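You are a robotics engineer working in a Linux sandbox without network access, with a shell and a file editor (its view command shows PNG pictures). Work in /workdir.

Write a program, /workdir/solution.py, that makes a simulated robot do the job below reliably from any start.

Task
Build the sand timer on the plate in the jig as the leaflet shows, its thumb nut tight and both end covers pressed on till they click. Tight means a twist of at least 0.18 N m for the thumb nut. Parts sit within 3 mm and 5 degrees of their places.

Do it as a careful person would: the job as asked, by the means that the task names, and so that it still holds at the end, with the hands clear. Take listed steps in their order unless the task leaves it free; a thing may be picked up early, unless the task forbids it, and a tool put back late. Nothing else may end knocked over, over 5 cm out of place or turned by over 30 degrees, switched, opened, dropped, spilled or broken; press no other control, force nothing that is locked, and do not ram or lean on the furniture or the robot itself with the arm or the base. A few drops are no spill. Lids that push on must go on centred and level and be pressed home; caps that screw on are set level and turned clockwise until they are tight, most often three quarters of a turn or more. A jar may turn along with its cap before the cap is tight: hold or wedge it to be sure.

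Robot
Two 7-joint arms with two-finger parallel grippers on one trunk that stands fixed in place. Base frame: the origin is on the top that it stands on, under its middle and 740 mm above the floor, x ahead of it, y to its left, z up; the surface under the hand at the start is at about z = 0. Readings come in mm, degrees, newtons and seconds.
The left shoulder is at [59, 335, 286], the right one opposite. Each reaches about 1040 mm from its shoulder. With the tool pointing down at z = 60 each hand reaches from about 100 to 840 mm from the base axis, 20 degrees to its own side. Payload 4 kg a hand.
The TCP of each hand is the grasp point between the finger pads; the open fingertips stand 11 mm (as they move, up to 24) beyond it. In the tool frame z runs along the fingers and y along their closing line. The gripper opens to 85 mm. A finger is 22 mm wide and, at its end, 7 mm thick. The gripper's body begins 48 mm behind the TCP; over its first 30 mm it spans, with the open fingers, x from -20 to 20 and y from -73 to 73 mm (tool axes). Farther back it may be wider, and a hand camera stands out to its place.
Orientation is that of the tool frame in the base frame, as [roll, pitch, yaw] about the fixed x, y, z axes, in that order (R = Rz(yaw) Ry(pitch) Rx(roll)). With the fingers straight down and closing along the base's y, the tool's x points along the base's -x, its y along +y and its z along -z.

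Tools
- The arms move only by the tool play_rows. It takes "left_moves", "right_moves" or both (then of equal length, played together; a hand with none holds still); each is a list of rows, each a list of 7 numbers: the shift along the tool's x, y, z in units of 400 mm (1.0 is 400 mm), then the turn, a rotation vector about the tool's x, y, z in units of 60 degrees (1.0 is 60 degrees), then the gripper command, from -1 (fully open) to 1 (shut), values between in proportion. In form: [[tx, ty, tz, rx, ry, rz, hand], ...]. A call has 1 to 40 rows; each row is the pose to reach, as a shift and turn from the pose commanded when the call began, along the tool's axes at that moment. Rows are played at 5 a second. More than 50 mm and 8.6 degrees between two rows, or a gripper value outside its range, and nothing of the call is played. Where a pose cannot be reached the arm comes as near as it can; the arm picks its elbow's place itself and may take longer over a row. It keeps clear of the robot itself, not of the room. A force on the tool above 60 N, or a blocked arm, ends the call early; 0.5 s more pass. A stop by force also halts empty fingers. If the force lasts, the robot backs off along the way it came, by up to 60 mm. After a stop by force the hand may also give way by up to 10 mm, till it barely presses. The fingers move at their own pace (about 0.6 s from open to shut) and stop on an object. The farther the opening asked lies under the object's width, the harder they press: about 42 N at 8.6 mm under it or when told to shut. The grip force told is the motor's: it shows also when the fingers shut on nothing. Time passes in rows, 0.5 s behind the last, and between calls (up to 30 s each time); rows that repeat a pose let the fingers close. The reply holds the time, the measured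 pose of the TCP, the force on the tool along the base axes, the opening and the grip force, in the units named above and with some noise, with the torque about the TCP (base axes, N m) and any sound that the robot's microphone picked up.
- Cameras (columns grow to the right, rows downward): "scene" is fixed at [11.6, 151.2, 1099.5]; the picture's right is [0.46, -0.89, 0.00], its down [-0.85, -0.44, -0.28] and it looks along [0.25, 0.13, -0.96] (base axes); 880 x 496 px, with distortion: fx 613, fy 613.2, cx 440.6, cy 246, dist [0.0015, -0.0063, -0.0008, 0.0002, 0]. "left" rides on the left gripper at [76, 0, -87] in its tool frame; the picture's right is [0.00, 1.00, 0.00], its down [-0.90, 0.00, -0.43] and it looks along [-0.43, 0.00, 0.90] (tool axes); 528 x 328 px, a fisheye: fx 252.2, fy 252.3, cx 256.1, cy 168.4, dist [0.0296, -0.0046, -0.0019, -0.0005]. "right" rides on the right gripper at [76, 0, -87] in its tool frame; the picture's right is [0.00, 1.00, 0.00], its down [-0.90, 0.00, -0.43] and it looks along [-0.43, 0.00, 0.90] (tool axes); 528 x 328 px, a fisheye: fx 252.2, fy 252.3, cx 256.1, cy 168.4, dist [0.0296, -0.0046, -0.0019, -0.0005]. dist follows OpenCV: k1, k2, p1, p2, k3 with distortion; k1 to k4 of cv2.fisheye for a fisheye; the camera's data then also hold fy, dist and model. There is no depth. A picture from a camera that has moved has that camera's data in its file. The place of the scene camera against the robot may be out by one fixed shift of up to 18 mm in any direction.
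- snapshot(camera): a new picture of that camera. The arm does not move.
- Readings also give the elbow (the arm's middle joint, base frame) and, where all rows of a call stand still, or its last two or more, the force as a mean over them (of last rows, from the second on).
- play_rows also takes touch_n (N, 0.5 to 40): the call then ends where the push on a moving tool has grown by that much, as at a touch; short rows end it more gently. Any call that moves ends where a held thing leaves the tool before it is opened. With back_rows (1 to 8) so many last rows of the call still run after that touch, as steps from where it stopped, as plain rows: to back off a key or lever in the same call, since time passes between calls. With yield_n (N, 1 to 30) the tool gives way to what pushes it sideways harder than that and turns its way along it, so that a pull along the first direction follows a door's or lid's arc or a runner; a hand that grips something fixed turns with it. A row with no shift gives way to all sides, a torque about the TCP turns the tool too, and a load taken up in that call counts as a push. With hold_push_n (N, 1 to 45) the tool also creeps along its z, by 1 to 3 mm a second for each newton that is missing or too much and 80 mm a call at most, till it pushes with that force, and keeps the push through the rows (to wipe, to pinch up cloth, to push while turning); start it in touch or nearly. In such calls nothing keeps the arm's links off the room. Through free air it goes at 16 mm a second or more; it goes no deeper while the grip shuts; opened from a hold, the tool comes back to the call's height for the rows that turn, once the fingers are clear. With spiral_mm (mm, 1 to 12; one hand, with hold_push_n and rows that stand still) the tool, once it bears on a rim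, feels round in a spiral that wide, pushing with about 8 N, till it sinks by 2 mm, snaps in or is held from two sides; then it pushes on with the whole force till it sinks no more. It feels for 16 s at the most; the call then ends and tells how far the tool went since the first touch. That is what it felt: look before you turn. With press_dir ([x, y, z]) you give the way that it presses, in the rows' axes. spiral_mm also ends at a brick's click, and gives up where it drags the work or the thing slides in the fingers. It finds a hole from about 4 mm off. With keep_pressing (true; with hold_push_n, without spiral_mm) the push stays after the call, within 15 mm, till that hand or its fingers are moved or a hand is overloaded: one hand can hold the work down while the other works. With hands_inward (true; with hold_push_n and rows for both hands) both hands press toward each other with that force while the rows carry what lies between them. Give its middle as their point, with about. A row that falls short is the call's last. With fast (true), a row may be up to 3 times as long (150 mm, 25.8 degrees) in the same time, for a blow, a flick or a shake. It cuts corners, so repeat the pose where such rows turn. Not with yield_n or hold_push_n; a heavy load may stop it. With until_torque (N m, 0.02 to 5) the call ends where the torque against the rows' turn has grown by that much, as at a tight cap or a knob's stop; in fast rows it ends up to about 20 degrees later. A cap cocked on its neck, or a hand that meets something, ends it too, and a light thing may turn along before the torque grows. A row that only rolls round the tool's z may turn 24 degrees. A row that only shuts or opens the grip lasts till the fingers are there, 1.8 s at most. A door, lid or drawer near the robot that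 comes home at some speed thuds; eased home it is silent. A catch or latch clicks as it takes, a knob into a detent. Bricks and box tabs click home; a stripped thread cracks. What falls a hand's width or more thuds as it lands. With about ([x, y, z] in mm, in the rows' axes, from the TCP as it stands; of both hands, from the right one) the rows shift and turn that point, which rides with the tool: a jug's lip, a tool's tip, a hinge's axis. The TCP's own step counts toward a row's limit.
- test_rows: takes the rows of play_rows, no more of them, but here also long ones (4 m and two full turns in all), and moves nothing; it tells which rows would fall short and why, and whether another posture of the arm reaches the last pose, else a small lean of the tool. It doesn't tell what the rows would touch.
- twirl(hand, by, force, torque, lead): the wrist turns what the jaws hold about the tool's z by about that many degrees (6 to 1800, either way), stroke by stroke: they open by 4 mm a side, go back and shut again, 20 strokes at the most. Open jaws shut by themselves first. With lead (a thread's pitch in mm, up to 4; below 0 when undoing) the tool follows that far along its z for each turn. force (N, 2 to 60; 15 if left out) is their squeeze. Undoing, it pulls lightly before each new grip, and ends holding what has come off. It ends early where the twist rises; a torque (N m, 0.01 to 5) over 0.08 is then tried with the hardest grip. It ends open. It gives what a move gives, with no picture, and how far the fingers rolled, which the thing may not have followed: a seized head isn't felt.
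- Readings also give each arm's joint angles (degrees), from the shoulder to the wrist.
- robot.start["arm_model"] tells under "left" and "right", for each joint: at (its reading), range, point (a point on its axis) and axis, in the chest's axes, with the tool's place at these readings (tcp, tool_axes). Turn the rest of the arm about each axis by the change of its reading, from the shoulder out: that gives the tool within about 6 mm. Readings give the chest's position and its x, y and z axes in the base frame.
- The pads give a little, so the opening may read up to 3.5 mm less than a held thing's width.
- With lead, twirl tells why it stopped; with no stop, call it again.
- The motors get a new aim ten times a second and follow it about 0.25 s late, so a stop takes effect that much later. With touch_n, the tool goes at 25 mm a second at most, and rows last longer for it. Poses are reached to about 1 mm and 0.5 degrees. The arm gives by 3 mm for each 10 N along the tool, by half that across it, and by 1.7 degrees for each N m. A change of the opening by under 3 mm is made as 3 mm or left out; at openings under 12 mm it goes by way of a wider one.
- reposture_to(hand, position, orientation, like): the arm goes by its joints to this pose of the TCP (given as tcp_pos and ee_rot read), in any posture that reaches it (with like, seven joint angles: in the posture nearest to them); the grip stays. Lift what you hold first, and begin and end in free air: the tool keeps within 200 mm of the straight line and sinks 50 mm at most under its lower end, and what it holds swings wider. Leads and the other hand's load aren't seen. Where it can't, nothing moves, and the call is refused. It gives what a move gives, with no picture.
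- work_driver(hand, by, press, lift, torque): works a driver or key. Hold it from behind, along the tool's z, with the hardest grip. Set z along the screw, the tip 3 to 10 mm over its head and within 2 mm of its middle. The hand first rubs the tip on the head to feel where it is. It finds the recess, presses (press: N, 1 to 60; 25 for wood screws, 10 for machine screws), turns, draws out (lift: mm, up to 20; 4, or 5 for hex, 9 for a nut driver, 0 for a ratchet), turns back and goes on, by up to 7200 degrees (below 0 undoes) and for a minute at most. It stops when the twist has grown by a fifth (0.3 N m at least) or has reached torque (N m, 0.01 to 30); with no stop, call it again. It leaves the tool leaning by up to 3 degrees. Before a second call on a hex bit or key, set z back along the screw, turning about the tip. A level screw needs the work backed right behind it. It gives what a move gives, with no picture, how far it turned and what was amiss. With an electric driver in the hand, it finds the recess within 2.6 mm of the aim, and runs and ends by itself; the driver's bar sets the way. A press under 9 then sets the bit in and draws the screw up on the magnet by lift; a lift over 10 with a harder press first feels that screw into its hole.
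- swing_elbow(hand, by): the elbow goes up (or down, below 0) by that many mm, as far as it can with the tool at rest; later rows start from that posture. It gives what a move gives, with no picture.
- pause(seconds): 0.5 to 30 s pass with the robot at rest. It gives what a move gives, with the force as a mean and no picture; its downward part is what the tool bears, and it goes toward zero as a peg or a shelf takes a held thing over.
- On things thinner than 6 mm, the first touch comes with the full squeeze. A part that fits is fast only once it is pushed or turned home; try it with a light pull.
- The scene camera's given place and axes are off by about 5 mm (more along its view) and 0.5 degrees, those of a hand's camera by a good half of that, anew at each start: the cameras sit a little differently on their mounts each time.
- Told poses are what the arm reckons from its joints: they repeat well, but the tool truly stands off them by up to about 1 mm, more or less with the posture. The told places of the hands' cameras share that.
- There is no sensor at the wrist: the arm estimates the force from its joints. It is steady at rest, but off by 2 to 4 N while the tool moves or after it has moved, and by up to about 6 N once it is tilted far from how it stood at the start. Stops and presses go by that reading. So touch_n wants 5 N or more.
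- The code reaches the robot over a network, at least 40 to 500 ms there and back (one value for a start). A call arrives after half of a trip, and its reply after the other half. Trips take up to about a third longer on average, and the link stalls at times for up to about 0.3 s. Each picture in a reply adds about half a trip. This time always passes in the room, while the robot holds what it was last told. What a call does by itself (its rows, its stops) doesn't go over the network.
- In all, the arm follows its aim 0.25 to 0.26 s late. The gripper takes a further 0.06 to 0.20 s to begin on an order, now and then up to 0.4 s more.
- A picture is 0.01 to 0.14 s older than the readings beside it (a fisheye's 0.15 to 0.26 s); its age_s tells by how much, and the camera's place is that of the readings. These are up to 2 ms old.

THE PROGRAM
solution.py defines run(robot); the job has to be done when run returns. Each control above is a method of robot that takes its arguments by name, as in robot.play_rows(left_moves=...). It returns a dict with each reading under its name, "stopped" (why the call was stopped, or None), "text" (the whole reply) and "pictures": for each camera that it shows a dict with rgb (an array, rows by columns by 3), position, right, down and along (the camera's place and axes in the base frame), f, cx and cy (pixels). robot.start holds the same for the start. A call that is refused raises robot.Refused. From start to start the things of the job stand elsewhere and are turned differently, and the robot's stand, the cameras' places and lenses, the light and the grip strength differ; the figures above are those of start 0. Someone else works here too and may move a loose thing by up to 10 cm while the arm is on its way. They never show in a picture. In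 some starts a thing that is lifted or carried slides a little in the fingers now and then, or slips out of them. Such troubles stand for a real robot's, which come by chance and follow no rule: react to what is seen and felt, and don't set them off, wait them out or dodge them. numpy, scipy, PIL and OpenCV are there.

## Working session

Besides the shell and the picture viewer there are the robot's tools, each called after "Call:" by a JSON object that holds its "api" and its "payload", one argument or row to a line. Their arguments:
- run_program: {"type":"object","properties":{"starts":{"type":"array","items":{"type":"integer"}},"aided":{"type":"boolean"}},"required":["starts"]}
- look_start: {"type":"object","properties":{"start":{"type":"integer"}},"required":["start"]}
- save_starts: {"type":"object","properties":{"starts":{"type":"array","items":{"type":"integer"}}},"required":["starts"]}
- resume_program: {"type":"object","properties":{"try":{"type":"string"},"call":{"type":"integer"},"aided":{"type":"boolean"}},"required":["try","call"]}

Start 0 reads:
clock: 0.0
left_tcp_pos: [419.2, 548.0, 345.9]
left_ee_rot: [-180.0, 0.0, -180.0]
left_wrist_force: [0.0, 0.0, 0.0]
left_ft_torque: [0.0, 0.0, 0.0]
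left_gripper_width: 85.2
left_gripper_force: 0.1
left_joint angles: [-7.9, 15.8, 32.3, 82.8, -8.4, 83.9, -139.9]
left_elbow: [175.9, 351.9, 689.9]
right_tcp_pos: [372.6, 51.3, 252.4]
right_ee_rot: [179.9, 0.0, -180.0]
right_wrist_force: [0.0, 0.0, 0.0]
right_ft_torque: [0.0, 0.0, 0.0]
right_gripper_width: 85.2
right_gripper_force: 0.0
right_joint angles: [49.9, 27.5, -0.9, 80.6, 0.4, 71.9, 129.1]
right_elbow: [189.0, -184.9, 658.9]
chest position: [-0.1, 0.0, 285.9]
chest axes: [[1.0, -0.0002, 0.0], [0.0002, 1.0, 0.0], [0.0, 0.0, 1.0]]
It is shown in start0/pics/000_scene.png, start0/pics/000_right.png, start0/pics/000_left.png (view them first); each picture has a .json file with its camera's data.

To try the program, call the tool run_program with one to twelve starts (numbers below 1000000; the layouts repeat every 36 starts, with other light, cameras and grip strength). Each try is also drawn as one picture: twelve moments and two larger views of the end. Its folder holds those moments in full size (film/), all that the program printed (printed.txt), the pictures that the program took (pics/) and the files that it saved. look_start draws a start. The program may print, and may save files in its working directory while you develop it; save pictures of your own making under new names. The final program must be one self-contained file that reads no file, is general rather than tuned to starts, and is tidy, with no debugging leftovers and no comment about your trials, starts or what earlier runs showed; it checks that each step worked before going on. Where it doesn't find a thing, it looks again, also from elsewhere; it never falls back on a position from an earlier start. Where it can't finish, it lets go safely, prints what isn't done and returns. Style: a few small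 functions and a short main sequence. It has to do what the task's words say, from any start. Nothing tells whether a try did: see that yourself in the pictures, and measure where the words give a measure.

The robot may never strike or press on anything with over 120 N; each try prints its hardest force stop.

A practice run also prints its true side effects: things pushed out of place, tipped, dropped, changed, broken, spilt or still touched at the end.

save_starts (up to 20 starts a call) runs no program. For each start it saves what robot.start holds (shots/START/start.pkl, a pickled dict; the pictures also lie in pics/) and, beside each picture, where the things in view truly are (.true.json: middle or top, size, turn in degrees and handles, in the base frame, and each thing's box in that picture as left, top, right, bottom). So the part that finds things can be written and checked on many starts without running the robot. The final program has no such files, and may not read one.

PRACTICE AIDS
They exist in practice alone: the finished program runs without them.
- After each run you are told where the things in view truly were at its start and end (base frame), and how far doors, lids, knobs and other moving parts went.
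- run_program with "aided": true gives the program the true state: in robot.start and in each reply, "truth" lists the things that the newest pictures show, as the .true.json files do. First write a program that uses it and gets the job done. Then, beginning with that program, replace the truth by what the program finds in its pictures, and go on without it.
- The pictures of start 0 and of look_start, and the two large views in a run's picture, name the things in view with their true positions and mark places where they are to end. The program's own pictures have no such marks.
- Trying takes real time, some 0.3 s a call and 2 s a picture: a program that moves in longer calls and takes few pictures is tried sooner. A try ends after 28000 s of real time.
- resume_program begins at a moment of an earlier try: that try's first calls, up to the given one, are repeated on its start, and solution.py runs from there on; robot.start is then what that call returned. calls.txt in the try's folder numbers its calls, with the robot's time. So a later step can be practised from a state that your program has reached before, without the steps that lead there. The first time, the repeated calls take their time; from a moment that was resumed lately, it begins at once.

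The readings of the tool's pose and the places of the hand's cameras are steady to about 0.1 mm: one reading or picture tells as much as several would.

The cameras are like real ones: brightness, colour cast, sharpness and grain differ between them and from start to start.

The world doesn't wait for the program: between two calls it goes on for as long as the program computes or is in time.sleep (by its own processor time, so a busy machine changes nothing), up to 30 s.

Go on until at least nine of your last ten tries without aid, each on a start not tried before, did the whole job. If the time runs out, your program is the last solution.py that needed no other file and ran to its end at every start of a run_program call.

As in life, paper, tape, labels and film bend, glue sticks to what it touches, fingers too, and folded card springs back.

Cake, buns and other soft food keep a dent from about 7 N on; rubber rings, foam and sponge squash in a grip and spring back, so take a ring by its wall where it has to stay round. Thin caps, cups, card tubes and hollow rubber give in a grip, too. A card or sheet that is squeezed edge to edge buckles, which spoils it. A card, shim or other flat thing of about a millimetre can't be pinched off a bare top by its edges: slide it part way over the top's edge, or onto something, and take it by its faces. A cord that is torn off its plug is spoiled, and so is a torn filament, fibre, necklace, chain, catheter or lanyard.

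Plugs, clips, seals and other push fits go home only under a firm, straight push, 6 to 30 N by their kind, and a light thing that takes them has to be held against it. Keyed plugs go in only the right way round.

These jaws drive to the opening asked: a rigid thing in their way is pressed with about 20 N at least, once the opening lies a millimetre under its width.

```bash
cd /workdir; ls -laR . | head -50; cat start0/pics/*.json; nproc; python3 -V
```

```text
.:
total 16
drwxr-xr-x  4 agent agent 4096 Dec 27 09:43 .
drwxr-xr-x 22 root  root  4096 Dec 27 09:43 ..
drwxr-xr-x  2 agent agent 4096 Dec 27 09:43 pics
drwxr-xr-x  3 agent agent 4096 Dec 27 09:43 start0

./pics:
total 8
drwxr-xr-x 2 agent agent 4096 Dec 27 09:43 .
drwxr-xr-x 4 agent agent 4096 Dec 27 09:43 ..

./start0:
total 12
drwxr-xr-x 3 agent agent 4096 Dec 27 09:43 .
drwxr-xr-x 4 agent agent 4096 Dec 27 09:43 ..
drwxr-xr-x 2 agent agent 4096 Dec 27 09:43 pics

./start0/pics:
total 1164
drwxr-xr-x 2 agent agent   4096 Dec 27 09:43 .
drwxr-xr-x 3 agent agent   4096 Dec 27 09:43 ..
-rw-r--r-- 1 agent agent    271 Jan  1  1970 000_left.json
-rw-r--r-- 1 agent agent 246101 Jan  1  1970 000_left.png
-rw-r--r-- 1 agent agent    269 Jan  1  1970 000_right.json
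-rw-r--r-- 1 agent agent 235143 Jan  1  1970 000_right.png
-rw-r--r-- 1 agent agent    273 Jan  1  1970 000_scene.json
-rw-r--r-- 1 agent agent 682702 Jan  1  1970 000_scene.png
{"position": [342.7, 547.6, 432.4], "right": [0.0011, 1.0, 0.0003], "down": [0.9027, -0.0011, 0.4304], "along": [0.4304, -0.0002, -0.9027], "f": 252.2, "cx": 256.1, "cy": 168.4, "fy": 252.3, "dist": [0.0296, -0.0046, -0.0019, -0.0005], "model": "fisheye", "age_s": 0.249}{"position": [296.6, 52.3, 338.1], "right": [0.0012, 1.0, 0.0015], "down": [0.9024, -0.0018, 0.4308], "along": [0.4308, 0.0009, -0.9024], "f": 252.2, "cx": 256.1, "cy": 168.4, "fy": 252.3, "dist": [0.0296, -0.0046, -0.0019, -0.0005], "model": "fisheye", "age_s": 0.205}{"position": [11.6, 151.2, 1099.5], "right": [0.4567, -0.8896, 0.0], "down": [-0.8534, -0.4381, -0.2825], "along": [0.2513, 0.129, -0.9593], "f": 613.0, "cx": 440.6, "cy": 246.0, "fy": 613.2, "dist": [0.0015, -0.0063, -0.0008, 0.0002, 0], "model": "radial", "age_s": 0.056}2
Python 3.13.15
```

View /workdir/start0/pics/000_scene.png

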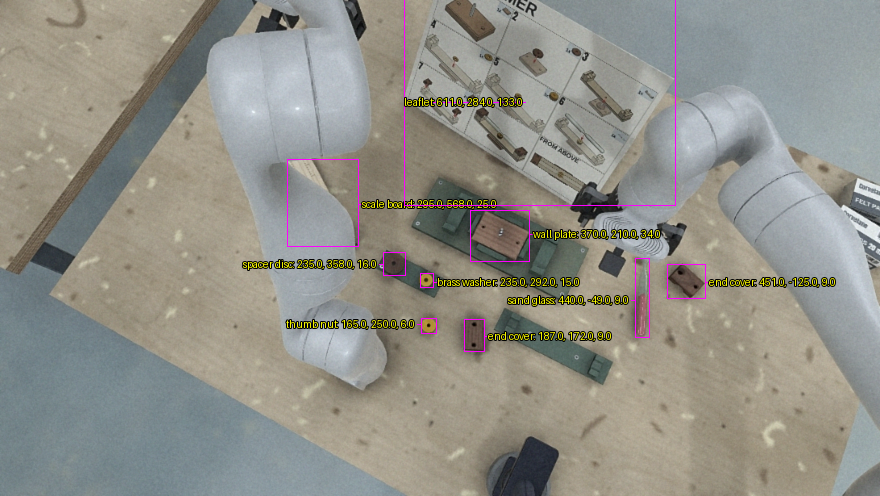

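View /workdir/start0/pics/000_right.png

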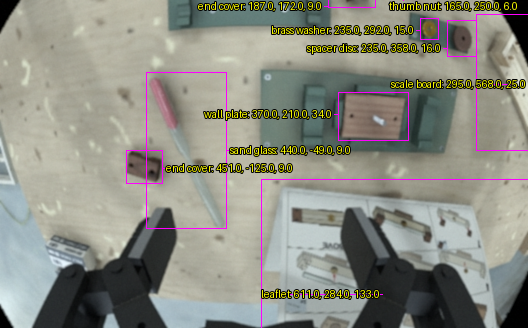

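View /workdir/start0/pics/000_left.png

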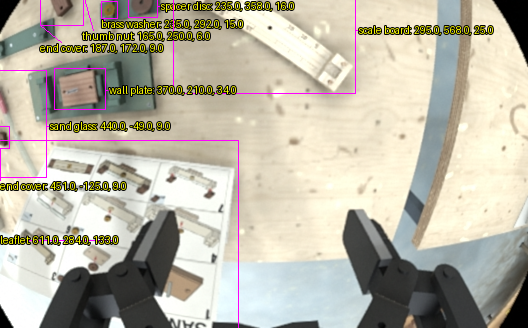

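Call:
{"api": "save_starts", "payload": {
  "starts": [0,1,2,3,4,5,6,7,8,9,10,11,12,13,14,15,16,17,18,19]
}}

```text
shots/0: start.pkl, pics/000_scene.true.json, pics/000_right.true.json, pics/000_left.true.json
shots/1: start.pkl, pics/000_scene.true.json, pics/000_right.true.json, pics/000_left.true.json
shots/2: start.pkl, pics/000_scene.true.json, pics/000_right.true.json, pics/000_left.true.json
shots/3: start.pkl, pics/000_scene.true.json, pics/000_right.true.json, pics/000_left.true.json
shots/4: start.pkl, pics/000_scene.true.json, pics/000_right.true.json, pics/000_left.true.json
shots/5: start.pkl, pics/000_scene.true.json, pics/000_right.true.json, pics/000_left.true.json
shots/6: start.pkl, pics/000_scene.true.json, pics/000_right.true.json, pics/000_left.true.json
shots/7: start.pkl, pics/000_scene.true.json, pics/000_right.true.json, pics/000_left.true.json
shots/8: start.pkl, pics/000_scene.true.json, pics/000_right.true.json, pics/000_left.true.json
shots/9: start.pkl, pics/000_scene.true.json, pics/000_right.true.json, pics/000_left.true.json
shots/10: start.pkl, pics/000_scene.true.json, pics/000_right.true.json, pics/000_left.true.json
shots/11: start.pkl, pics/000_scene.true.json, pics/000_right.true.json, pics/000_left.true.json
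shots/12: start.pkl, pics/000_scene.true.json, pics/000_right.true.json, pics/000_left.true.json
shots/13: start.pkl, pics/000_scene.true.json, pics/000_right.true.json, pics/000_left.true.json
shots/14: start.pkl, pics/000_scene.true.json, pics/000_right.true.json, pics/000_left.true.json
shots/15: start.pkl, pics/000_scene.true.json, pics/000_right.true.json, pics/000_left.true.json
shots/16: start.pkl, pics/000_scene.true.json, pics/000_right.true.json, pics/000_left.true.json
shots/17: start.pkl, pics/000_scene.true.json, pics/000_right.true.json, pics/000_left.true.json
shots/18: start.pkl, pics/000_scene.true.json, pics/000_right.true.json, pics/000_left.true.json
shots/19: start.pkl, pics/000_scene.true.json, pics/000_right.true.json, pics/000_left.true.json
```

Call:
{"api": "look_start", "payload": {
  "start": 1
}}

```text
clock: 0.0
left_tcp_pos: [520.2, 371.0, 312.8]
left_ee_rot: [-180.0, 0.1, 180.0]
left_wrist_force: [0.0, 0.0, 0.0]
left_ft_torque: [0.0, 0.0, 0.0]
left_gripper_width: 85.3
left_gripper_force: 0.0
left_joint angles: [35.0, 32.0, 69.5, 80.5, -29.8, 87.4, -147.3]
left_elbow: [252.2, 207.0, 639.0]
right_tcp_pos: [452.8, -81.5, 337.3]
right_ee_rot: [180.0, 0.0, 179.9]
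right_wrist_force: [0.0, 0.0, 0.0]
right_ft_torque: [0.0, 0.0, 0.0]
right_gripper_width: 85.3
right_gripper_force: 0.1
right_joint angles: [18.2, 22.9, -22.0, 73.9, 8.4, 84.8, 140.5]
right_elbow: [215.0, -285.1, 675.0]
chest position: [-0.0, -0.1, 285.7]
chest axes: [[1.0, -0.0002, 0.0], [0.0002, 1.0, 0.0], [0.0, 0.0, 1.0]]
pictures: runs/002_start1/pics/000_scene.png, runs/002_start1/pics/000_right.png, runs/002_start1/pics/000_left.png
```

```bash
cd /workdir; ls -R shots/0 runs; cat shots/0/pics/000_scene.true.json; echo; cat shots/0/pics/000_left.true.json; python3 -c "
import pickle
d=pickle.load(open('shots/0/start.pkl','rb'))
for k,v in d.items():
    if k=='pictures':
        for c,p in v.items(): print(c,{a:(b if a!='rgb' else b.shape) for a,b in p.items()})
    else: print(k,repr(v))
"
```

```text
runs:
002_start1

runs/002_start1:
pics

runs/002_start1/pics:
000_left.json
000_left.png
000_right.json
000_right.png
000_scene.json
000_scene.png

shots/0:
pics
start.pkl

shots/0/pics:
000_left.json
000_left.png
000_left.true.json
000_right.json
000_right.png
000_right.true.json
000_scene.json
000_scene.png
000_scene.true.json
{"time_s": 0.0, "things": [{"name": "spacer disc", "centre": [235.0, 358.0, 16.0], "size": [40.0, 40.0, 6.0], "yaw": -90.0, "tilt": 0, "foot_top_z": [13.0, 19.0], "box": [383, 252, 405, 275]}, {"name": "brass washer", "centre": [235.0, 292.0, 15.0], "size": [24.0, 24.0, 3.0], "yaw": -90.0, "tilt": 0, "foot_top_z": [13.0, 16.0], "box": [420, 273, 433, 287]}, {"name": "scale board", "centre": [295.0, 568.0, 25.0], "size": [280.0, 52.0, 50.0], "yaw": -124.0, "tilt": 0, "foot_top_z": [0.0, 50.0], "box": [287, 159, 358, 246]}, {"name": "sand glass", "centre": [440.0, -49.0, 9.0], "size": [256.0, 18.0, 18.0], "yaw": -162.0, "tilt": 0, "foot_top_z":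 [0.0, 18.0], "box": [635, 258, 649, 337]}, {"name": "thumb nut", "centre": [165.0, 250.0, 6.0], "size": [26.0, 26.0, 11.0], "yaw": 176.0, "tilt": 0, "foot_top_z": [0.0, 11.0], "box": [421, 318, 436, 333]}, {"name": "end cover", "centre": [187.0, 172.0, 9.0], "size": [34.0, 52.0, 17.0], "yaw": 116.0, "tilt": 0, "foot_top_z": [0.0, 17.0], "box": [464, 319, 484, 351]}, {"name": "end cover", "centre": [451.0, -125.0, 9.0], "size": [34.0, 52.0, 17.0], "yaw": 162.0, "tilt": 0, "foot_top_z": [0.0, 17.0], "box": [667, 264, 705, 298]}, {"name": "wall plate", "centre": [370.0, 210.0, 34.0], "size": [90.0, 60.0, 44.0], "yaw": -90.0, "tilt": 0, "foot_top_z": [12.0, 56.0], "box": [470, 210, 529, 261]}, {"name": "leaflet", "centre": [611.0, 284.0, 133.0], "size": [420.0, 193.0, 265.0], "yaw": -98.0, "tilt": 0, "foot_top_z": [0.0, 265.0], "box": [404, -6, 675, 205]}]}
{"time_s": 0.0, "things": [{"name": "spacer disc", "centre": [235.0, 358.0, 16.0], "size": [40.0, 40.0, 6.0], "yaw": -90.0, "tilt": 0, "foot_top_z": [13.0, 19.0], "box": [128, -12, 157, 17]}, {"name": "brass washer", "centre": [235.0, 292.0, 15.0], "size": [24.0, 24.0, 3.0], "yaw": -90.0, "tilt": 0, "foot_top_z": [13.0, 16.0], "box": [101, 1, 117, 18]}, {"name": "scale board", "centre": [295.0, 568.0, 25.0], "size": [280.0, 52.0, 50.0], "yaw": -124.0, "tilt": 0, "foot_top_z": [0.0, 50.0], "box": [173, -32, 355, 93]}, {"name": "sand glass", "centre": [440.0, -49.0, 9.0], "size": [256.0, 18.0, 18.0], "yaw": -162.0, "tilt": 0, "foot_top_z": [0.0, 18.0], "box": [-13, 70, 46, 177]}, {"name": "thumb nut", "centre": [165.0, 250.0, 6.0], "size": [26.0, 26.0, 11.0], "yaw": 176.0, "tilt": 0, "foot_top_z": [0.0, 11.0], "box": [82, -31, 104, -9]}, {"name": "end cover", "centre": [187.0, 172.0, 9.0], "size": [34.0, 52.0, 17.0], "yaw":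 116.0, "tilt": 0, "foot_top_z": [0.0, 17.0], "box": [40, -23, 83, 25]}, {"name": "end cover", "centre": [451.0, -125.0, 9.0], "size": [34.0, 52.0, 17.0], "yaw": 162.0, "tilt": 0, "foot_top_z": [0.0, 17.0], "box": [-9, 126, 9, 148]}, {"name": "wall plate", "centre": [370.0, 210.0, 34.0], "size": [90.0, 60.0, 44.0], "yaw": -90.0, "tilt": 0, "foot_top_z": [12.0, 56.0], "box": [54, 68, 105, 109]}, {"name": "leaflet", "centre": [611.0, 284.0, 133.0], "size": [420.0, 193.0, 265.0], "yaw": -98.0, "tilt": 0, "foot_top_z": [0.0, 265.0], "box": [-12, 140, 238, 341]}]}stopped None
text 'clock: 0.0\nleft_tcp_pos: [419.2, 548.0, 345.9]\nleft_ee_rot: [-180.0, 0.0, -180.0]\nleft_wrist_force: [0.0, 0.0, 0.0]\nleft_ft_torque: [0.0, 0.0, 0.0]\nleft_gripper_width: 85.2\nleft_gripper_force: 0.1\nleft_joint angles: [-7.9, 15.8, 32.3, 82.8, -8.4, 83.9, -139.9]\nleft_elbow: [175.9, 351.9, 689.9]\nright_tcp_pos: [372.6, 51.3, 252.4]\nright_ee_rot: [179.9, 0.0, -180.0]\nright_wrist_force: [0.0, 0.0, 0.0]\nright_ft_torque: [0.0, 0.0, 0.0]\nright_gripper_width: 85.2\nright_gripper_force: 0.0\nright_joint angles: [49.9, 27.5, -0.9, 80.6, 0.4, 71.9, 129.1]\nright_elbow: [189.0, -184.9, 658.9]\nchest position: [-0.1, 0.0, 285.9]\nchest axes: [[1.0, -0.0002, 0.0], [0.0002, 1.0, 0.0], [0.0, 0.0, 1.0]]'
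clock 0.0
left_tcp_pos [419.2, 548.0, 345.9]
left_ee_rot [-180.0, 0.0, -180.0]
left_wrist_force [0.0, 0.0, 0.0]
left_ft_torque [0.0, 0.0, 0.0]
left_gripper_width 85.2
left_gripper_force 0.1
left_joint angles [-7.9, 15.8, 32.3, 82.8, -8.4, 83.9, -139.9]
left_elbow [175.9, 351.9, 689.9]
right_tcp_pos [372.6, 51.3, 252.4]
right_ee_rot [179.9, 0.0, -180.0]
right_wrist_force [0.0, 0.0, 0.0]
right_ft_torque [0.0, 0.0, 0.0]
right_gripper_width 85.2
right_gripper_force 0.0
right_joint angles [49.9, 27.5, -0.9, 80.6, 0.4, 71.9, 129.1]
right_elbow [189.0, -184.9, 658.9]
chest position [-0.1, 0.0, 285.9]
chest axes [[1.0, -0.0002, 0.0], [0.0002, 1.0, 0.0], [0.0, 0.0, 1.0]]
scene {'position': array([  11.6,  151.2, 1099.5]), 'right': array([ 0.4567, -0.8896,  0.    ]), 'down': array([-0.8534, -0.4381, -0.2825]), 'along': array([ 0.2513,  0.129 , -0.9593]), 'f': 613.0, 'cx': 440.6, 'cy': 246.0, 'fy': 613.2, 'dist': array([ 0.0015, -0.0063, -0.0008,  0.0002,  0.    ]), 'model': 'radial', 'age_s': 0.056, 'rgb': (496, 880, 3)}
right {'position': array([296.6,  52.3, 338.1]), 'right': array([0.0012, 1.    , 0.0015]), 'down': array([ 0.9024, -0.0018,  0.4308]), 'along': array([ 4.308e-01,  9.000e-04, -9.024e-01]), 'f': 252.2, 'cx': 256.1, 'cy': 168.4, 'fy': 252.3, 'dist': array([ 0.0296, -0.0046, -0.0019, -0.0005]), 'model': 'fisheye', 'age_s': 0.205, 'rgb': (328, 528, 3)}
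left {'position': array([342.7, 547.6, 432.4]), 'right': array([1.1e-03, 1.0e+00, 3.0e-04]), 'down': array([ 0.9027, -0.0011,  0.4304]), 'along': array([ 4.304e-01, -2.000e-04, -9.027e-01]), 'f': 252.2, 'cx': 256.1, 'cy': 168.4, 'fy': 252.3, 'dist': array([ 0.0296, -0.0046, -0.0019, -0.0005]), 'model': 'fisheye', 'age_s': 0.249, 'rgb': (328, 528, 3)}
arm_model {'left': {'at': [-7.88, 15.77, 32.27, 82.77, -8.42, 83.88, -139.94], 'range': [[-175.0, 175.0], [-126.0, 126.0], [-175.0, 175.0], [2.0, 145.0], [-175.0, 175.0], [-117.0, 117.0], [-175.0, 175.0]], 'point': [[60.0, 330.0, -128.3], [59.3, 335.3, 0.0], [115.0, 349.5, 202.5], [175.6, 352.4, 404.0], [338.2, 480.9, 380.9], [418.9, 548.6, 369.6], [419.1, 548.4, 202.1]], 'axis': [[0.0, 0.0, -1.0], [-0.1371, 0.9906, 0.0], [0.2692, 0.0372, 0.9624], [-0.6248, 0.7672, 0.1451], [0.761, 0.6399, -0.1068], [-0.6436, 0.7653, -0.0005], [0.0002, -0.0005, -1.0]], 'slides': [False, False, False, False, False, False, False], 'tcp': [419.1, 548.3, 60.1], 'tool_axes': [[-1.0, -0.0001, -0.0002], [-0.0001, 1.0, -0.0005], [0.0002, -0.0005, -1.0]]}, 'right': {'at': [49.93, 27.48, -0.91, 80.56, 0.44, 71.89, 129.13], 'range': [[-175.0, 175.0], [-126.0, 126.0], [-175.0, 175.0], [2.0, 145.0], [-175.0, 175.0], [-117.0, 117.0], [-175.0, 175.0]], 'point': [[60.0, -330.0, -128.3], [64.1, -333.5, 0.0], [131.5, -263.3, 186.7], [189.0, -185.0, 373.4], [309.2, -27.2, 308.9], [372.6, 51.1, 276.1], [372.6, 51.3, 108.6]], 'axis': [[0.0, 0.0, 1.0], [-0.7652, 0.6438, 0.0], [-0.297, -0.3531, -0.8872], [-0.7742, 0.6329, 0.0073], [-0.6, -0.7376, 0.3096], [-0.7758, 0.631, 0.0], [-0.0008, -0.0009, 1.0]], 'slides': [False, False, False, False, False, False, False], 'tcp': [372.7, 51.5, -33.4], 'tool_axes': [[-1.0, 0.0, -0.0008], [0.0, 1.0, 0.0009], [0.0008, 0.0009,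 -1.0]]}}
```

View /workdir/runs/002_start1/pics/000_scene.png

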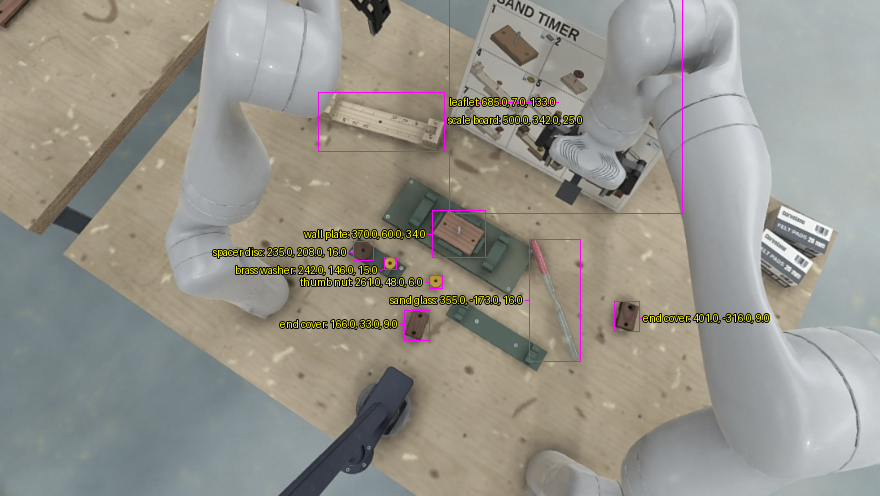

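Call:
{"api": "save_starts", "payload": {
  "starts": [20,21,22,23,24,25,26,27,28,29,30,31,32,33,34,35]
}}

```text
shots/20: start.pkl, pics/000_scene.true.json, pics/000_right.true.json, pics/000_left.true.json
shots/21: start.pkl, pics/000_scene.true.json, pics/000_right.true.json, pics/000_left.true.json
shots/22: start.pkl, pics/000_scene.true.json, pics/000_right.true.json, pics/000_left.true.json
shots/23: start.pkl, pics/000_scene.true.json, pics/000_right.true.json, pics/000_left.true.json
shots/24: start.pkl, pics/000_scene.true.json, pics/000_right.true.json, pics/000_left.true.json
shots/25: start.pkl, pics/000_scene.true.json, pics/000_right.true.json, pics/000_left.true.json
shots/26: start.pkl, pics/000_scene.true.json, pics/000_right.true.json, pics/000_left.true.json
shots/27: start.pkl, pics/000_scene.true.json, pics/000_right.true.json, pics/000_left.true.json
shots/28: start.pkl, pics/000_scene.true.json, pics/000_right.true.json, pics/000_left.true.json
shots/29: start.pkl, pics/000_scene.true.json, pics/000_right.true.json, pics/000_left.true.json
shots/30: start.pkl, pics/000_scene.true.json, pics/000_right.true.json, pics/000_left.true.json
shots/31: start.pkl, pics/000_scene.true.json, pics/000_right.true.json, pics/000_left.true.json
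shots/32: start.pkl, pics/000_scene.true.json, pics/000_right.true.json, pics/000_left.true.json
shots/33: start.pkl, pics/000_scene.true.json, pics/000_right.true.json, pics/000_left.true.json
shots/34: start.pkl, pics/000_scene.true.json, pics/000_right.true.json, pics/000_left.true.json
shots/35: start.pkl, pics/000_scene.true.json, pics/000_right.true.json, pics/000_left.true.json
```

```bash
cd /workdir; mkdir -p w; cat > w/list.py <<'E'
import json,pickle,glob
for s in range(36):
    d=pickle.load(open(f'shots/{s}/start.pkl','rb'))
    T={}
    for c in ['scene','left','right']:
        for t in json.load(open(f'shots/{s}/pics/000_{c}.true.json'))['things']:
            T[(t['name'],tuple(t['centre']))]=t
    print(s,'L',d['left_tcp_pos'],'R',d['right_tcp_pos'],'cam',d['pictures']['scene']['position'])
    for k in sorted(T):
        t=T[k]; print('    ',t['name'],t['centre'],t['size'],t['yaw'],t['tilt'])
E
python3 w/list.py | head -150
```

```text
0 L [419.2, 548.0, 345.9] R [372.6, 51.3, 252.4] cam [  11.6  151.2 1099.5]
     brass washer [235.0, 292.0, 15.0] [24.0, 24.0, 3.0] -90.0 0
     end cover [187.0, 172.0, 9.0] [34.0, 52.0, 17.0] 116.0 0
     end cover [451.0, -125.0, 9.0] [34.0, 52.0, 17.0] 162.0 0
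     leaflet [611.0, 284.0, 133.0] [420.0, 193.0, 265.0] -98.0 0
     sand glass [440.0, -49.0, 9.0] [256.0, 18.0, 18.0] -162.0 0
     scale board [295.0, 568.0, 25.0] [280.0, 52.0, 50.0] -124.0 0
     spacer disc [235.0, 358.0, 16.0] [40.0, 40.0, 6.0] -90.0 0
     thumb nut [165.0, 250.0, 6.0] [26.0, 26.0, 11.0] 176.0 0
     wall plate [370.0, 210.0, 34.0] [90.0, 60.0, 44.0] -90.0 0
1 L [520.2, 371.0, 312.8] R [452.8, -81.5, 337.3] cam [  95.6  -76.  1050.6]
     brass washer [242.0, 146.0, 15.0] [24.0, 24.0, 3.0] -78.0 0
     end cover [166.0, 33.0, 9.0] [34.0, 52.0, 17.0] -78.0 0
     end cover [401.0, -316.0, 9.0] [34.0, 52.0, 17.0] 103.0 0
     leaflet [685.0, 7.0, 133.0] [420.0, 193.0, 265.0] -90.0 0
     sand glass [355.0, -173.0, 16.0] [256.0, 18.0, 18.0] 49.0 4
     scale board [500.0, 342.0, 25.0] [280.0, 52.0, 50.0] 105.0 0
     spacer disc [235.0, 208.0, 16.0] [40.0, 40.0, 6.0] -90.0 0
     thumb nut [261.0, 48.0, 6.0] [26.0, 26.0, 11.0] 33.0 0
     wall plate [370.0, 60.0, 34.0] [90.0, 60.0, 44.0] -90.0 0
2 L [475.9, 262.7, 274.1] R [443.4, -121.8, 272.1] cam [ -49.5  197.  1006. ]
     brass washer [188.0, 91.0, 15.0] [24.0, 24.0, 3.0] -89.0 0
     end cover [126.0, 15.0, 9.0] [34.0, 52.0, 17.0] -67.0 0
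     end cover [333.0, -309.0, 9.0] [34.0, 52.0, 17.0] 24.0 0
     leaflet [615.0, 74.0, 133.0] [420.0, 193.0, 265.0] -94.0 0
     sand glass [376.0, -224.0, 9.0] [256.0, 18.0, 18.0] -9.0 0
     scale board [367.0, 325.0, 25.0] [280.0, 52.0, 50.0] -50.0 0
     spacer disc [185.0, 158.0, 16.0] [40.0, 40.0, 6.0] -90.0 0
     thumb nut [206.0, 12.0, 6.0] [26.0, 26.0, 11.0] 124.0 0
     wall plate [320.0, 10.0, 34.0] [90.0, 60.0, 44.0] -90.0 0
3 L [412.5, 203.8, 342.4] R [484.9, -246.0, 322.0] cam [ 466.5  384.5 1393.7]
     brass washer [592.0, 115.0, 15.0] [24.0, 24.0, 3.0] 180.0 0
     end cover [289.0, -94.0, 9.0] [34.0, 52.0, 17.0] -175.0 0
     end cover [343.0, 201.0, 9.0] [34.0, 52.0, 17.0] -153.0 0
     leaflet [575.0, -290.0, 133.0] [420.0, 193.0, 265.0] -179.0 0
     sand glass [162.0, 81.0, 9.0] [256.0, 18.0, 18.0] 113.0 0
     scale board [835.0, -44.0, 25.0] [280.0, 52.0, 50.0] 36.0 0
     spacer disc [658.0, 115.0, 16.0] [40.0, 40.0, 6.0] 180.0 0
     thumb nut [532.0, 65.0, 6.0] [26.0, 26.0, 11.0] -177.0 0
     wall plate [510.0, -20.0, 34.0] [90.0, 60.0, 44.0] 180.0 0
4 L [420.8, 623.4, 259.2] R [451.2, 89.5, 268.8] cam [7.0000e-01 7.0700e+01 1.1293e+03]
     brass washer [235.0, 242.0, 15.0] [24.0, 24.0, 3.0] -90.0 0
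     end cover [254.0, -213.0, 9.0] [34.0, 52.0, 17.0] 32.0 0
     end cover [494.0, 43.0, 9.0] [34.0, 52.0, 17.0] 39.0 0
     leaflet [662.0, 140.0, 133.0] [420.0, 193.0, 265.0] -96.0 0
     sand glass [335.0, -258.0, 9.0] [256.0, 18.0, 18.0] 40.0 0
     scale board [381.0, 488.0, 25.0] [280.0, 52.0, 50.0] 17.0 0
     spacer disc [235.0, 308.0, 16.0] [40.0, 40.0, 6.0] -90.0 0
     thumb nut [169.0, 234.0, 6.0] [26.0, 26.0, 11.0] 7.0 0
     wall plate [370.0, 160.0, 34.0] [90.0, 60.0, 44.0] -90.0 0
5 L [374.5, 533.7, 324.8] R [375.5, 23.2, 279.1] cam [ -26.1  104.9 1037.7]
     brass washer [235.0, 192.0, 15.0] [24.0, 24.0, 3.0] -90.0 0
     end cover [187.0, 80.0, 9.0] [34.0, 52.0, 17.0] 163.0 0
     end cover [358.0, -248.0, 9.0] [34.0, 52.0, 17.0] -157.0 0
     leaflet [638.0, 11.0, 133.0] [420.0, 193.0, 265.0] -102.0 0
     sand glass [363.0, -105.0, 16.0] [256.0, 18.0, 18.0] -51.0 4
     scale board [442.0, 447.0, 25.0] [280.0, 52.0, 50.0] 111.0 0
     spacer disc [235.0, 258.0, 16.0] [40.0, 40.0, 6.0] -90.0 0
     thumb nut [327.0, 311.0, 6.0] [26.0, 26.0, 11.0] 143.0 0
     wall plate [370.0, 110.0, 34.0] [90.0, 60.0, 44.0] -90.0 0
6 L [473.1, 506.2, 264.8] R [376.3, -0.6, 324.1] cam [-142.7    2.3 1054.6]
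     brass washer [185.0, 192.0, 15.0] [24.0, 24.0, 3.0] -90.0 0
     end cover [212.0, -214.0, 9.0] [34.0, 52.0, 17.0] 77.0 0
     end cover [376.0, -68.0, 9.0] [34.0, 52.0, 17.0] -100.0 0
     leaflet [574.0, 58.0, 133.0] [420.0, 193.0, 265.0] -84.0 0
     sand glass [338.0, -243.0, 9.0] [256.0, 18.0, 18.0] -115.0 0
     scale board [355.0, 405.0, 25.0] [280.0, 52.0, 50.0] -144.0 0
     spacer disc [185.0, 258.0, 16.0] [40.0, 40.0, 6.0] -90.0 0
     thumb nut [205.0, 115.0, 6.0] [26.0, 26.0, 11.0] 121.0 0
     wall plate [320.0, 110.0, 34.0] [90.0, 60.0, 44.0] -90.0 0
7 L [480.9, 499.2, 355.7] R [452.7, 78.2, 312.2] cam [ -24.3   -1.3 1007.2]
     brass washer [185.0, 292.0, 15.0] [24.0, 24.0, 3.0] -90.0 0
     end cover [282.0, 0.0, 9.0] [34.0, 52.0, 17.0] -51.0 0
     end cover [301.0, -106.0, 9.0] [34.0, 52.0, 17.0] -165.0 0
     leaflet [576.0, 117.0, 133.0] [420.0, 193.0, 265.0] -102.0 0
     sand glass [217.0, 198.0, 9.0] [256.0, 18.0, 18.0] 92.0 0
     scale board [414.0, 565.0, 25.0] [280.0, 52.0, 50.0] -137.0 0
     spacer disc [185.0, 358.0, 16.0] [40.0, 40.0, 6.0] -90.0 0
     thumb nut [89.0, 231.0, 6.0] [26.0, 26.0, 11.0] -7.0 0
     wall plate [320.0, 210.0, 34.0] [90.0, 60.0, 44.0] -90.0 0
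8 L [461.4, 543.3, 294.2] R [374.4, 33.1, 293.9] cam [ -59.4  123.8 1075. ]
     brass washer [225.0, 290.0, 15.0] [24.0, 24.0, 3.0] -91.0 0
     end cover [123.0, 217.0, 9.0] [34.0, 52.0, 17.0] -31.0 0
     end cover [458.0, -154.0, 9.0] [34.0, 52.0, 17.0] 85.0 0
     leaflet [569.0, 173.0, 133.0] [420.0, 193.0, 265.0] -82.0 0
     sand glass [292.0, 8.0, 13.0] [256.0, 18.0, 18.0] 178.0 2
     scale board [352.0, 552.0, 25.0] [280.0, 52.0, 50.0] 25.0 0
     spacer disc [235.0, 359.0, 16.0] [40.0, 40.0, 6.0] -93.0 0
     thumb nut [196.0, 179.0, 6.0] [26.0, 26.0, 11.0] 138.0 0
     wall plate [370.0, 210.0, 34.0] [90.0, 60.0, 44.0] -90.0 0
9 L [454.3, 298.5, 345.5] R [448.1, -107.3, 308.2] cam [581.2 332.5 988.9]
     brass washer [592.0, 115.0, 15.0] [24.0, 24.0, 3.0] -180.0 0
     end cover [134.0, 39.0, 9.0] [34.0, 52.0, 17.0] -76.0 0
     end cover [286.0, -7.0, 9.0] [34.0, 52.0, 17.0] 13.0 0
     leaflet [590.0, -261.0, 133.0] [420.0, 193.0, 265.0] -165.0 0
     sand glass [250.0, -73.0, 15.0] [256.0, 18.0, 18.0] 1.0 3
     scale board [768.0, 86.0, 25.0] [280.0, 52.0, 50.0] -96.0 0
     spacer disc [658.0, 115.0, 16.0] [40.0, 40.0, 6.0] -180.0 0
     thumb nut [535.0, 164.0, 6.0] [26.0, 26.0, 11.0] -164.0 0
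     wall plate [510.0, -20.0, 34.0] [90.0, 60.0, 44.0] -180.0 0
10 L [439.2, 584.1, 338.9] R [376.0, 11.9, 289.6] cam [ -99.5  164.5 1037.1]
     brass washer [235.0, 242.0, 15.0] [24.0, 24.0, 3.0] -90.0 0
     end cover [288.0, -215.0, 9.0] [34.0, 52.0, 17.0] -43.0 0
     end cover [337.0, -30.0, 9.0] [34.0, 52.0, 17.0] -79.0 0
     leaflet [656.0, 160.0, 133.0] [420.0, 193.0, 265.0] -86.0 0
     sand glass [432.0, -67.0, 16.0] [256.0, 18.0, 18.0] -71.0 4
     scale board [326.0, 464.0, 25.0] [280.0, 52.0, 50.0] 39.0 0
     spacer disc [235.0, 308.0, 16.0] [40.0, 40.0, 6.0] -90.0 0
     thumb nut [158.0, -16.0, 6.0] [26.0, 26.0, 11.0] 141.0 0
     wall plate [370.0, 160.0, 34.0] [90.0, 60.0, 44.0] -90.0 0
11 L [427.1, 508.6, 355.6] R [373.4, 44.9, 316.7] cam [  10.2  148.6 1023.6]
     brass washer [235.0, 242.0, 15.0] [24.0, 24.0, 3.0] -90.0 0
     end cover [320.0, -232.0, 9.0] [34.0, 52.0, 17.0] -54.0 0
     end cover [387.0, -102.0, 9.0] [34.0, 52.0, 17.0] -131.0 0
     leaflet [604.0, 26.0, 133.0] [420.0, 193.0, 265.0] -93.0 0
     sand glass [196.0, 189.0, 15.0] [256.0, 18.0, 18.0] -176.0 3
     scale board [416.0, 424.0, 25.0] [280.0, 52.0, 50.0] 178.0 0
     spacer disc [234.0, 313.0, 16.0] [40.0, 40.0, 6.0] -90.0 0
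     thumb nut [280.0, 282.0, 6.0] [26.0, 26.0, 11.0] 163.0 0
     wall plate [370.0, 160.0, 34.0] [90.0, 60.0, 44.0] -90.0 0
12 L [368.0, 275.2, 337.9] R [365.8, -85.7, 346.5] cam [ 166.   -19.  1046.1]
     brass washer [228.0, 143.0, 15.0] [24.0, 24.0, 3.0] -95.0 0
     end cover [167.0, 70.0, 9.0] [34.0, 52.0, 17.0] 163.0 0
     end cover [519.0, -251.0, 9.0] [34.0, 52.0, 17.0] 38.0 0
     leaflet [677.0, 105.0, 133.0] [420.0, 193.0, 265.0] -89.0 0
     sand glass [325.0, -255.0, 9.0] [256.0, 18.0, 18.0] 94.0 0
     scale board [347.0, 369.0, 25.0] [280.0, 52.0, 50.0] 9.0 0
     spacer disc [235.0, 208.0, 16.0] [40.0, 40.0, 6.0] -90.0 0
     thumb nut [290.0, 87.0, 6.0] [26.0, 26.0, 11.0] 156.0 0
     wall plate [370.0, 60.0, 34.0] [90.0, 60.0, 44.0] -90.0 0
13 L [416.4, 349.8, 353.7] R [375.5, 28.3, 273.7] cam [ -52.5  205.5 1055.6]
     brass washer [185.0, 142.0, 15.0] [24.0, 24.0, 3.0] -90.0 2
     end cover [300.0, -183.0, 9.0] [34.0, 52.0, 17.0] 33.0 0
     end cover [454.0, -221.0, 9.0] [34.0, 52.0, 17.0] -5.0 0
     leaflet [624.0, -5.0, 133.0] [420.0, 193.0, 265.0] -87.0 0
     sand glass [213.0, 31.0, 18.0] [256.0, 18.0, 18.0] 110.0 6
     scale board [261.0, 389.0, 25.0] [280.0, 52.0, 50.0] 39.0 0
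     spacer disc [185.0, 208.0, 16.0] [40.0, 40.0, 6.0] -90.0 0
     thumb nut [152.0, 38.0, 6.0] [26.0, 26.0, 11.0] 46.0 0
     wall plate [320.0, 60.0, 34.0] [90.0, 60.0, 44.0] -90.0 0
14 L [437.8, 139.0, 339.8] R [432.4, -155.7, 286.9] cam [ 695.8 -276.3 1040.9]
     brass washer [455.0, -59.0, 15.0] [24.0, 24.0, 3.0] 1.0 0
     end cover [549.0, -89.0, 9.0] [34.0, 52.0, 17.0] 144.0 0
     end cover [876.0, -121.0, 9.0] [34.0, 52.0, 17.0] 127.0 0
     leaflet [423.0, 354.0, 133.0] [420.0, 193.0, 265.0] -2.0 0
     sand glass [691.0, 120.0, 19.0] [256.0, 18.0, 18.0] -103.0 5
     scale board [218.0, 47.0, 25.0] [280.0, 52.0, 50.0] -72.0 0
     spacer disc [392.0, -65.0, 16.0] [40.0, 40.0, 6.0] 0.0 0
     thumb nut [504.0, -9.0, 6.0] [26.0, 26.0, 11.0] -132.0 0
     wall plate [540.0, 70.0, 34.0] [90.0, 60.0, 44.0] 0.0 0
```

```bash
cd /workdir; cat > w/plot.py <<'E'
import json,pickle,numpy as np,cv2
ims=[]
for s in range(36):
    d=pickle.load(open(f'shots/{s}/start.pkl','rb'))
    T={}
    for c in ['scene','left','right']:
        for t in json.load(open(f'shots/{s}/pics/000_{c}.true.json'))['things']:
            T[(t['name'],tuple(t['centre']))]=t
    im=np.full((300,330,3),255,np.uint8)
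    P=lambda x,y:(int(180-y*.24),int(270-x*.26))
    col={'leaflet':(200,200,200),'wall plate':(0,0,0),'scale board':(0,150,200),'sand glass':(0,0,255),'end cover':(30,60,120),'thumb nut':(0,200,0),'brass washer':(0,200,200),'spacer disc':(200,0,0)}
    for t in T.values():
        a=np.radians(t['yaw']);R=np.array([[np.cos(a),-np.sin(a)],[np.sin(a),np.cos(a)]])
        pts=[P(*(R@np.array([i*t['size'][0]/2,j*t['size'][1]/2])+t['centre'][:2])) for i,j in[(1,1),(1,-1),(-1,-1),(-1,1)]]
        cv2.polylines(im,[np.array(pts)],True,col[t['name']],1)
    for y in(330,-330): cv2.circle(im,P(60,y),12,(0,0,0))
    cv2.circle(im,P(0,0),3,(0,0,0))
    cv2.drawMarker(im,P(*d['pictures']['scene']['position'][:2]),(255,0,255))
    cv2.putText(im,f'{s} n={len(T)}',(3,15),0,.5,(0,0,0)); cv2.rectangle(im,(0,0),(329,299),(0,0,0))
    ims.append(im)
    wp=[t for t in T.values() if t['name']=='wall plate'][0]
    print(s,len(T),wp['centre'],wp['yaw'],set(tuple(t['size']) for t in T.values()).__len__(),[ (t['tilt'],t['centre'][2]) for t in T.values() if t['name']=='sand glass'],[ (t['name'],t['tilt']) for t in T.values() if t['tilt'] and t['name']!='sand glass'],np.round(d['pictures']['scene']['position']))
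cv2.imwrite('w/layouts.png',np.vstack([np.hstack(ims[i*6:i*6+6]) for i in range(6)]))
E
python3 w/plot.py
```

```text
0 9 [370.0, 210.0, 34.0] -90.0 8 [(0, 9.0)] [] [  12.  151. 1100.]
1 9 [370.0, 60.0, 34.0] -90.0 8 [(4, 16.0)] [] [  96.  -76. 1051.]
2 9 [320.0, 10.0, 34.0] -90.0 8 [(0, 9.0)] [] [ -50.  197. 1006.]
3 9 [510.0, -20.0, 34.0] 180.0 8 [(0, 9.0)] [] [ 466.  384. 1394.]
4 9 [370.0, 160.0, 34.0] -90.0 8 [(0, 9.0)] [] [1.000e+00 7.100e+01 1.129e+03]
5 9 [370.0, 110.0, 34.0] -90.0 8 [(4, 16.0)] [] [ -26.  105. 1038.]
6 9 [320.0, 110.0, 34.0] -90.0 8 [(0, 9.0)] [] [-143.    2. 1055.]
7 9 [320.0, 210.0, 34.0] -90.0 8 [(0, 9.0)] [] [-2.400e+01 -1.000e+00  1.007e+03]
8 9 [370.0, 210.0, 34.0] -90.0 8 [(2, 13.0)] [] [ -59.  124. 1075.]
9 9 [510.0, -20.0, 34.0] -180.0 8 [(3, 15.0)] [] [581. 332. 989.]
10 9 [370.0, 160.0, 34.0] -90.0 8 [(4, 16.0)] [] [-100.  164. 1037.]
11 9 [370.0, 160.0, 34.0] -90.0 8 [(3, 15.0)] [] [  10.  149. 1024.]
12 9 [370.0, 60.0, 34.0] -90.0 8 [(0, 9.0)] [] [ 166.  -19. 1046.]
13 9 [320.0, 60.0, 34.0] -90.0 8 [(6, 18.0)] [('brass washer', 2)] [ -52.  206. 1056.]
14 9 [540.0, 70.0, 34.0] 0.0 8 [(5, 19.0)] [] [ 696. -276. 1041.]
15 9 [370.0, 110.0, 34.0] -90.0 8 [(0, 21.0)] [] [ -66.   49. 1007.]
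16 9 [270.0, 110.0, 34.0] -90.0 8 [(0, 9.0)] [] [ -62.   45. 1145.]
17 9 [320.0, 210.0, 34.0] -90.0 8 [(0, 9.0)] [] [ -57.  -56. 1053.]
18 9 [460.0, -70.0, 34.0] -180.0 8 [(7, 19.0)] [] [800. 201. 960.]
19 9 [320.0, 60.0, 34.0] -90.0 8 [(120, 9.0)] [] [  19.    2. 1048.]
20 9 [270.0, 10.0, 34.0] -90.0 8 [(0, 9.0)] [] [-164.   93. 1104.]
21 9 [540.0, 70.0, 34.0] 0.0 8 [(6, 21.0)] [] [-204. -154.  592.]
22 9 [370.0, 110.0, 34.0] -90.0 8 [(0, 9.0)] [] [  38.  168. 1085.]
23 9 [370.0, 110.0, 34.0] -90.0 8 [(2, 13.0)] [] [ 238. -752.  425.]
24 9 [360.0, -70.0, 34.0] 180.0 8 [(2, 20.0)] [] [  96.  277. 1031.]
25 9 [320.0, 210.0, 34.0] -90.0 8 [(0, 9.0)] [] [  -2.  -15. 1105.]
26 9 [320.0, 160.0, 34.0] -90.0 8 [(2, 12.0)] [] [  14.   69. 1043.]
27 9 [370.0, 60.0, 34.0] -90.0 8 [(4, 17.0)] [] [-62.  71. 989.]
28 9 [320.0, 10.0, 34.0] -90.0 8 [(6, 17.0)] [] [ -63. -134. 1014.]
29 9 [320.0, 60.0, 34.0] -90.0 8 [(0, 9.0)] [] [-325. -420.  766.]
30 9 [590.0, 20.0, 34.0] 0.0 8 [(0, 9.0)] [] [ 681. -285.  996.]
31 9 [370.0, -40.0, 34.0] -90.0 8 [(2, 13.0)] [] [ -82.  -40. 1027.]
32 9 [370.0, 160.0, 34.0] -90.0 8 [(0, 9.0)] [] [-432.  985.  982.]
33 9 [370.0, 60.0, 34.0] -90.0 8 [(0, 9.0)] [] [ -49.   52. 1093.]
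34 9 [370.0, 160.0, 34.0] -90.0 8 [(5, 19.0)] [] [ -93. -140. 1368.]
35 9 [540.0, 70.0, 34.0] 0.0 8 [(0, 9.0)] [] [ 629. -171. 1001.]
```

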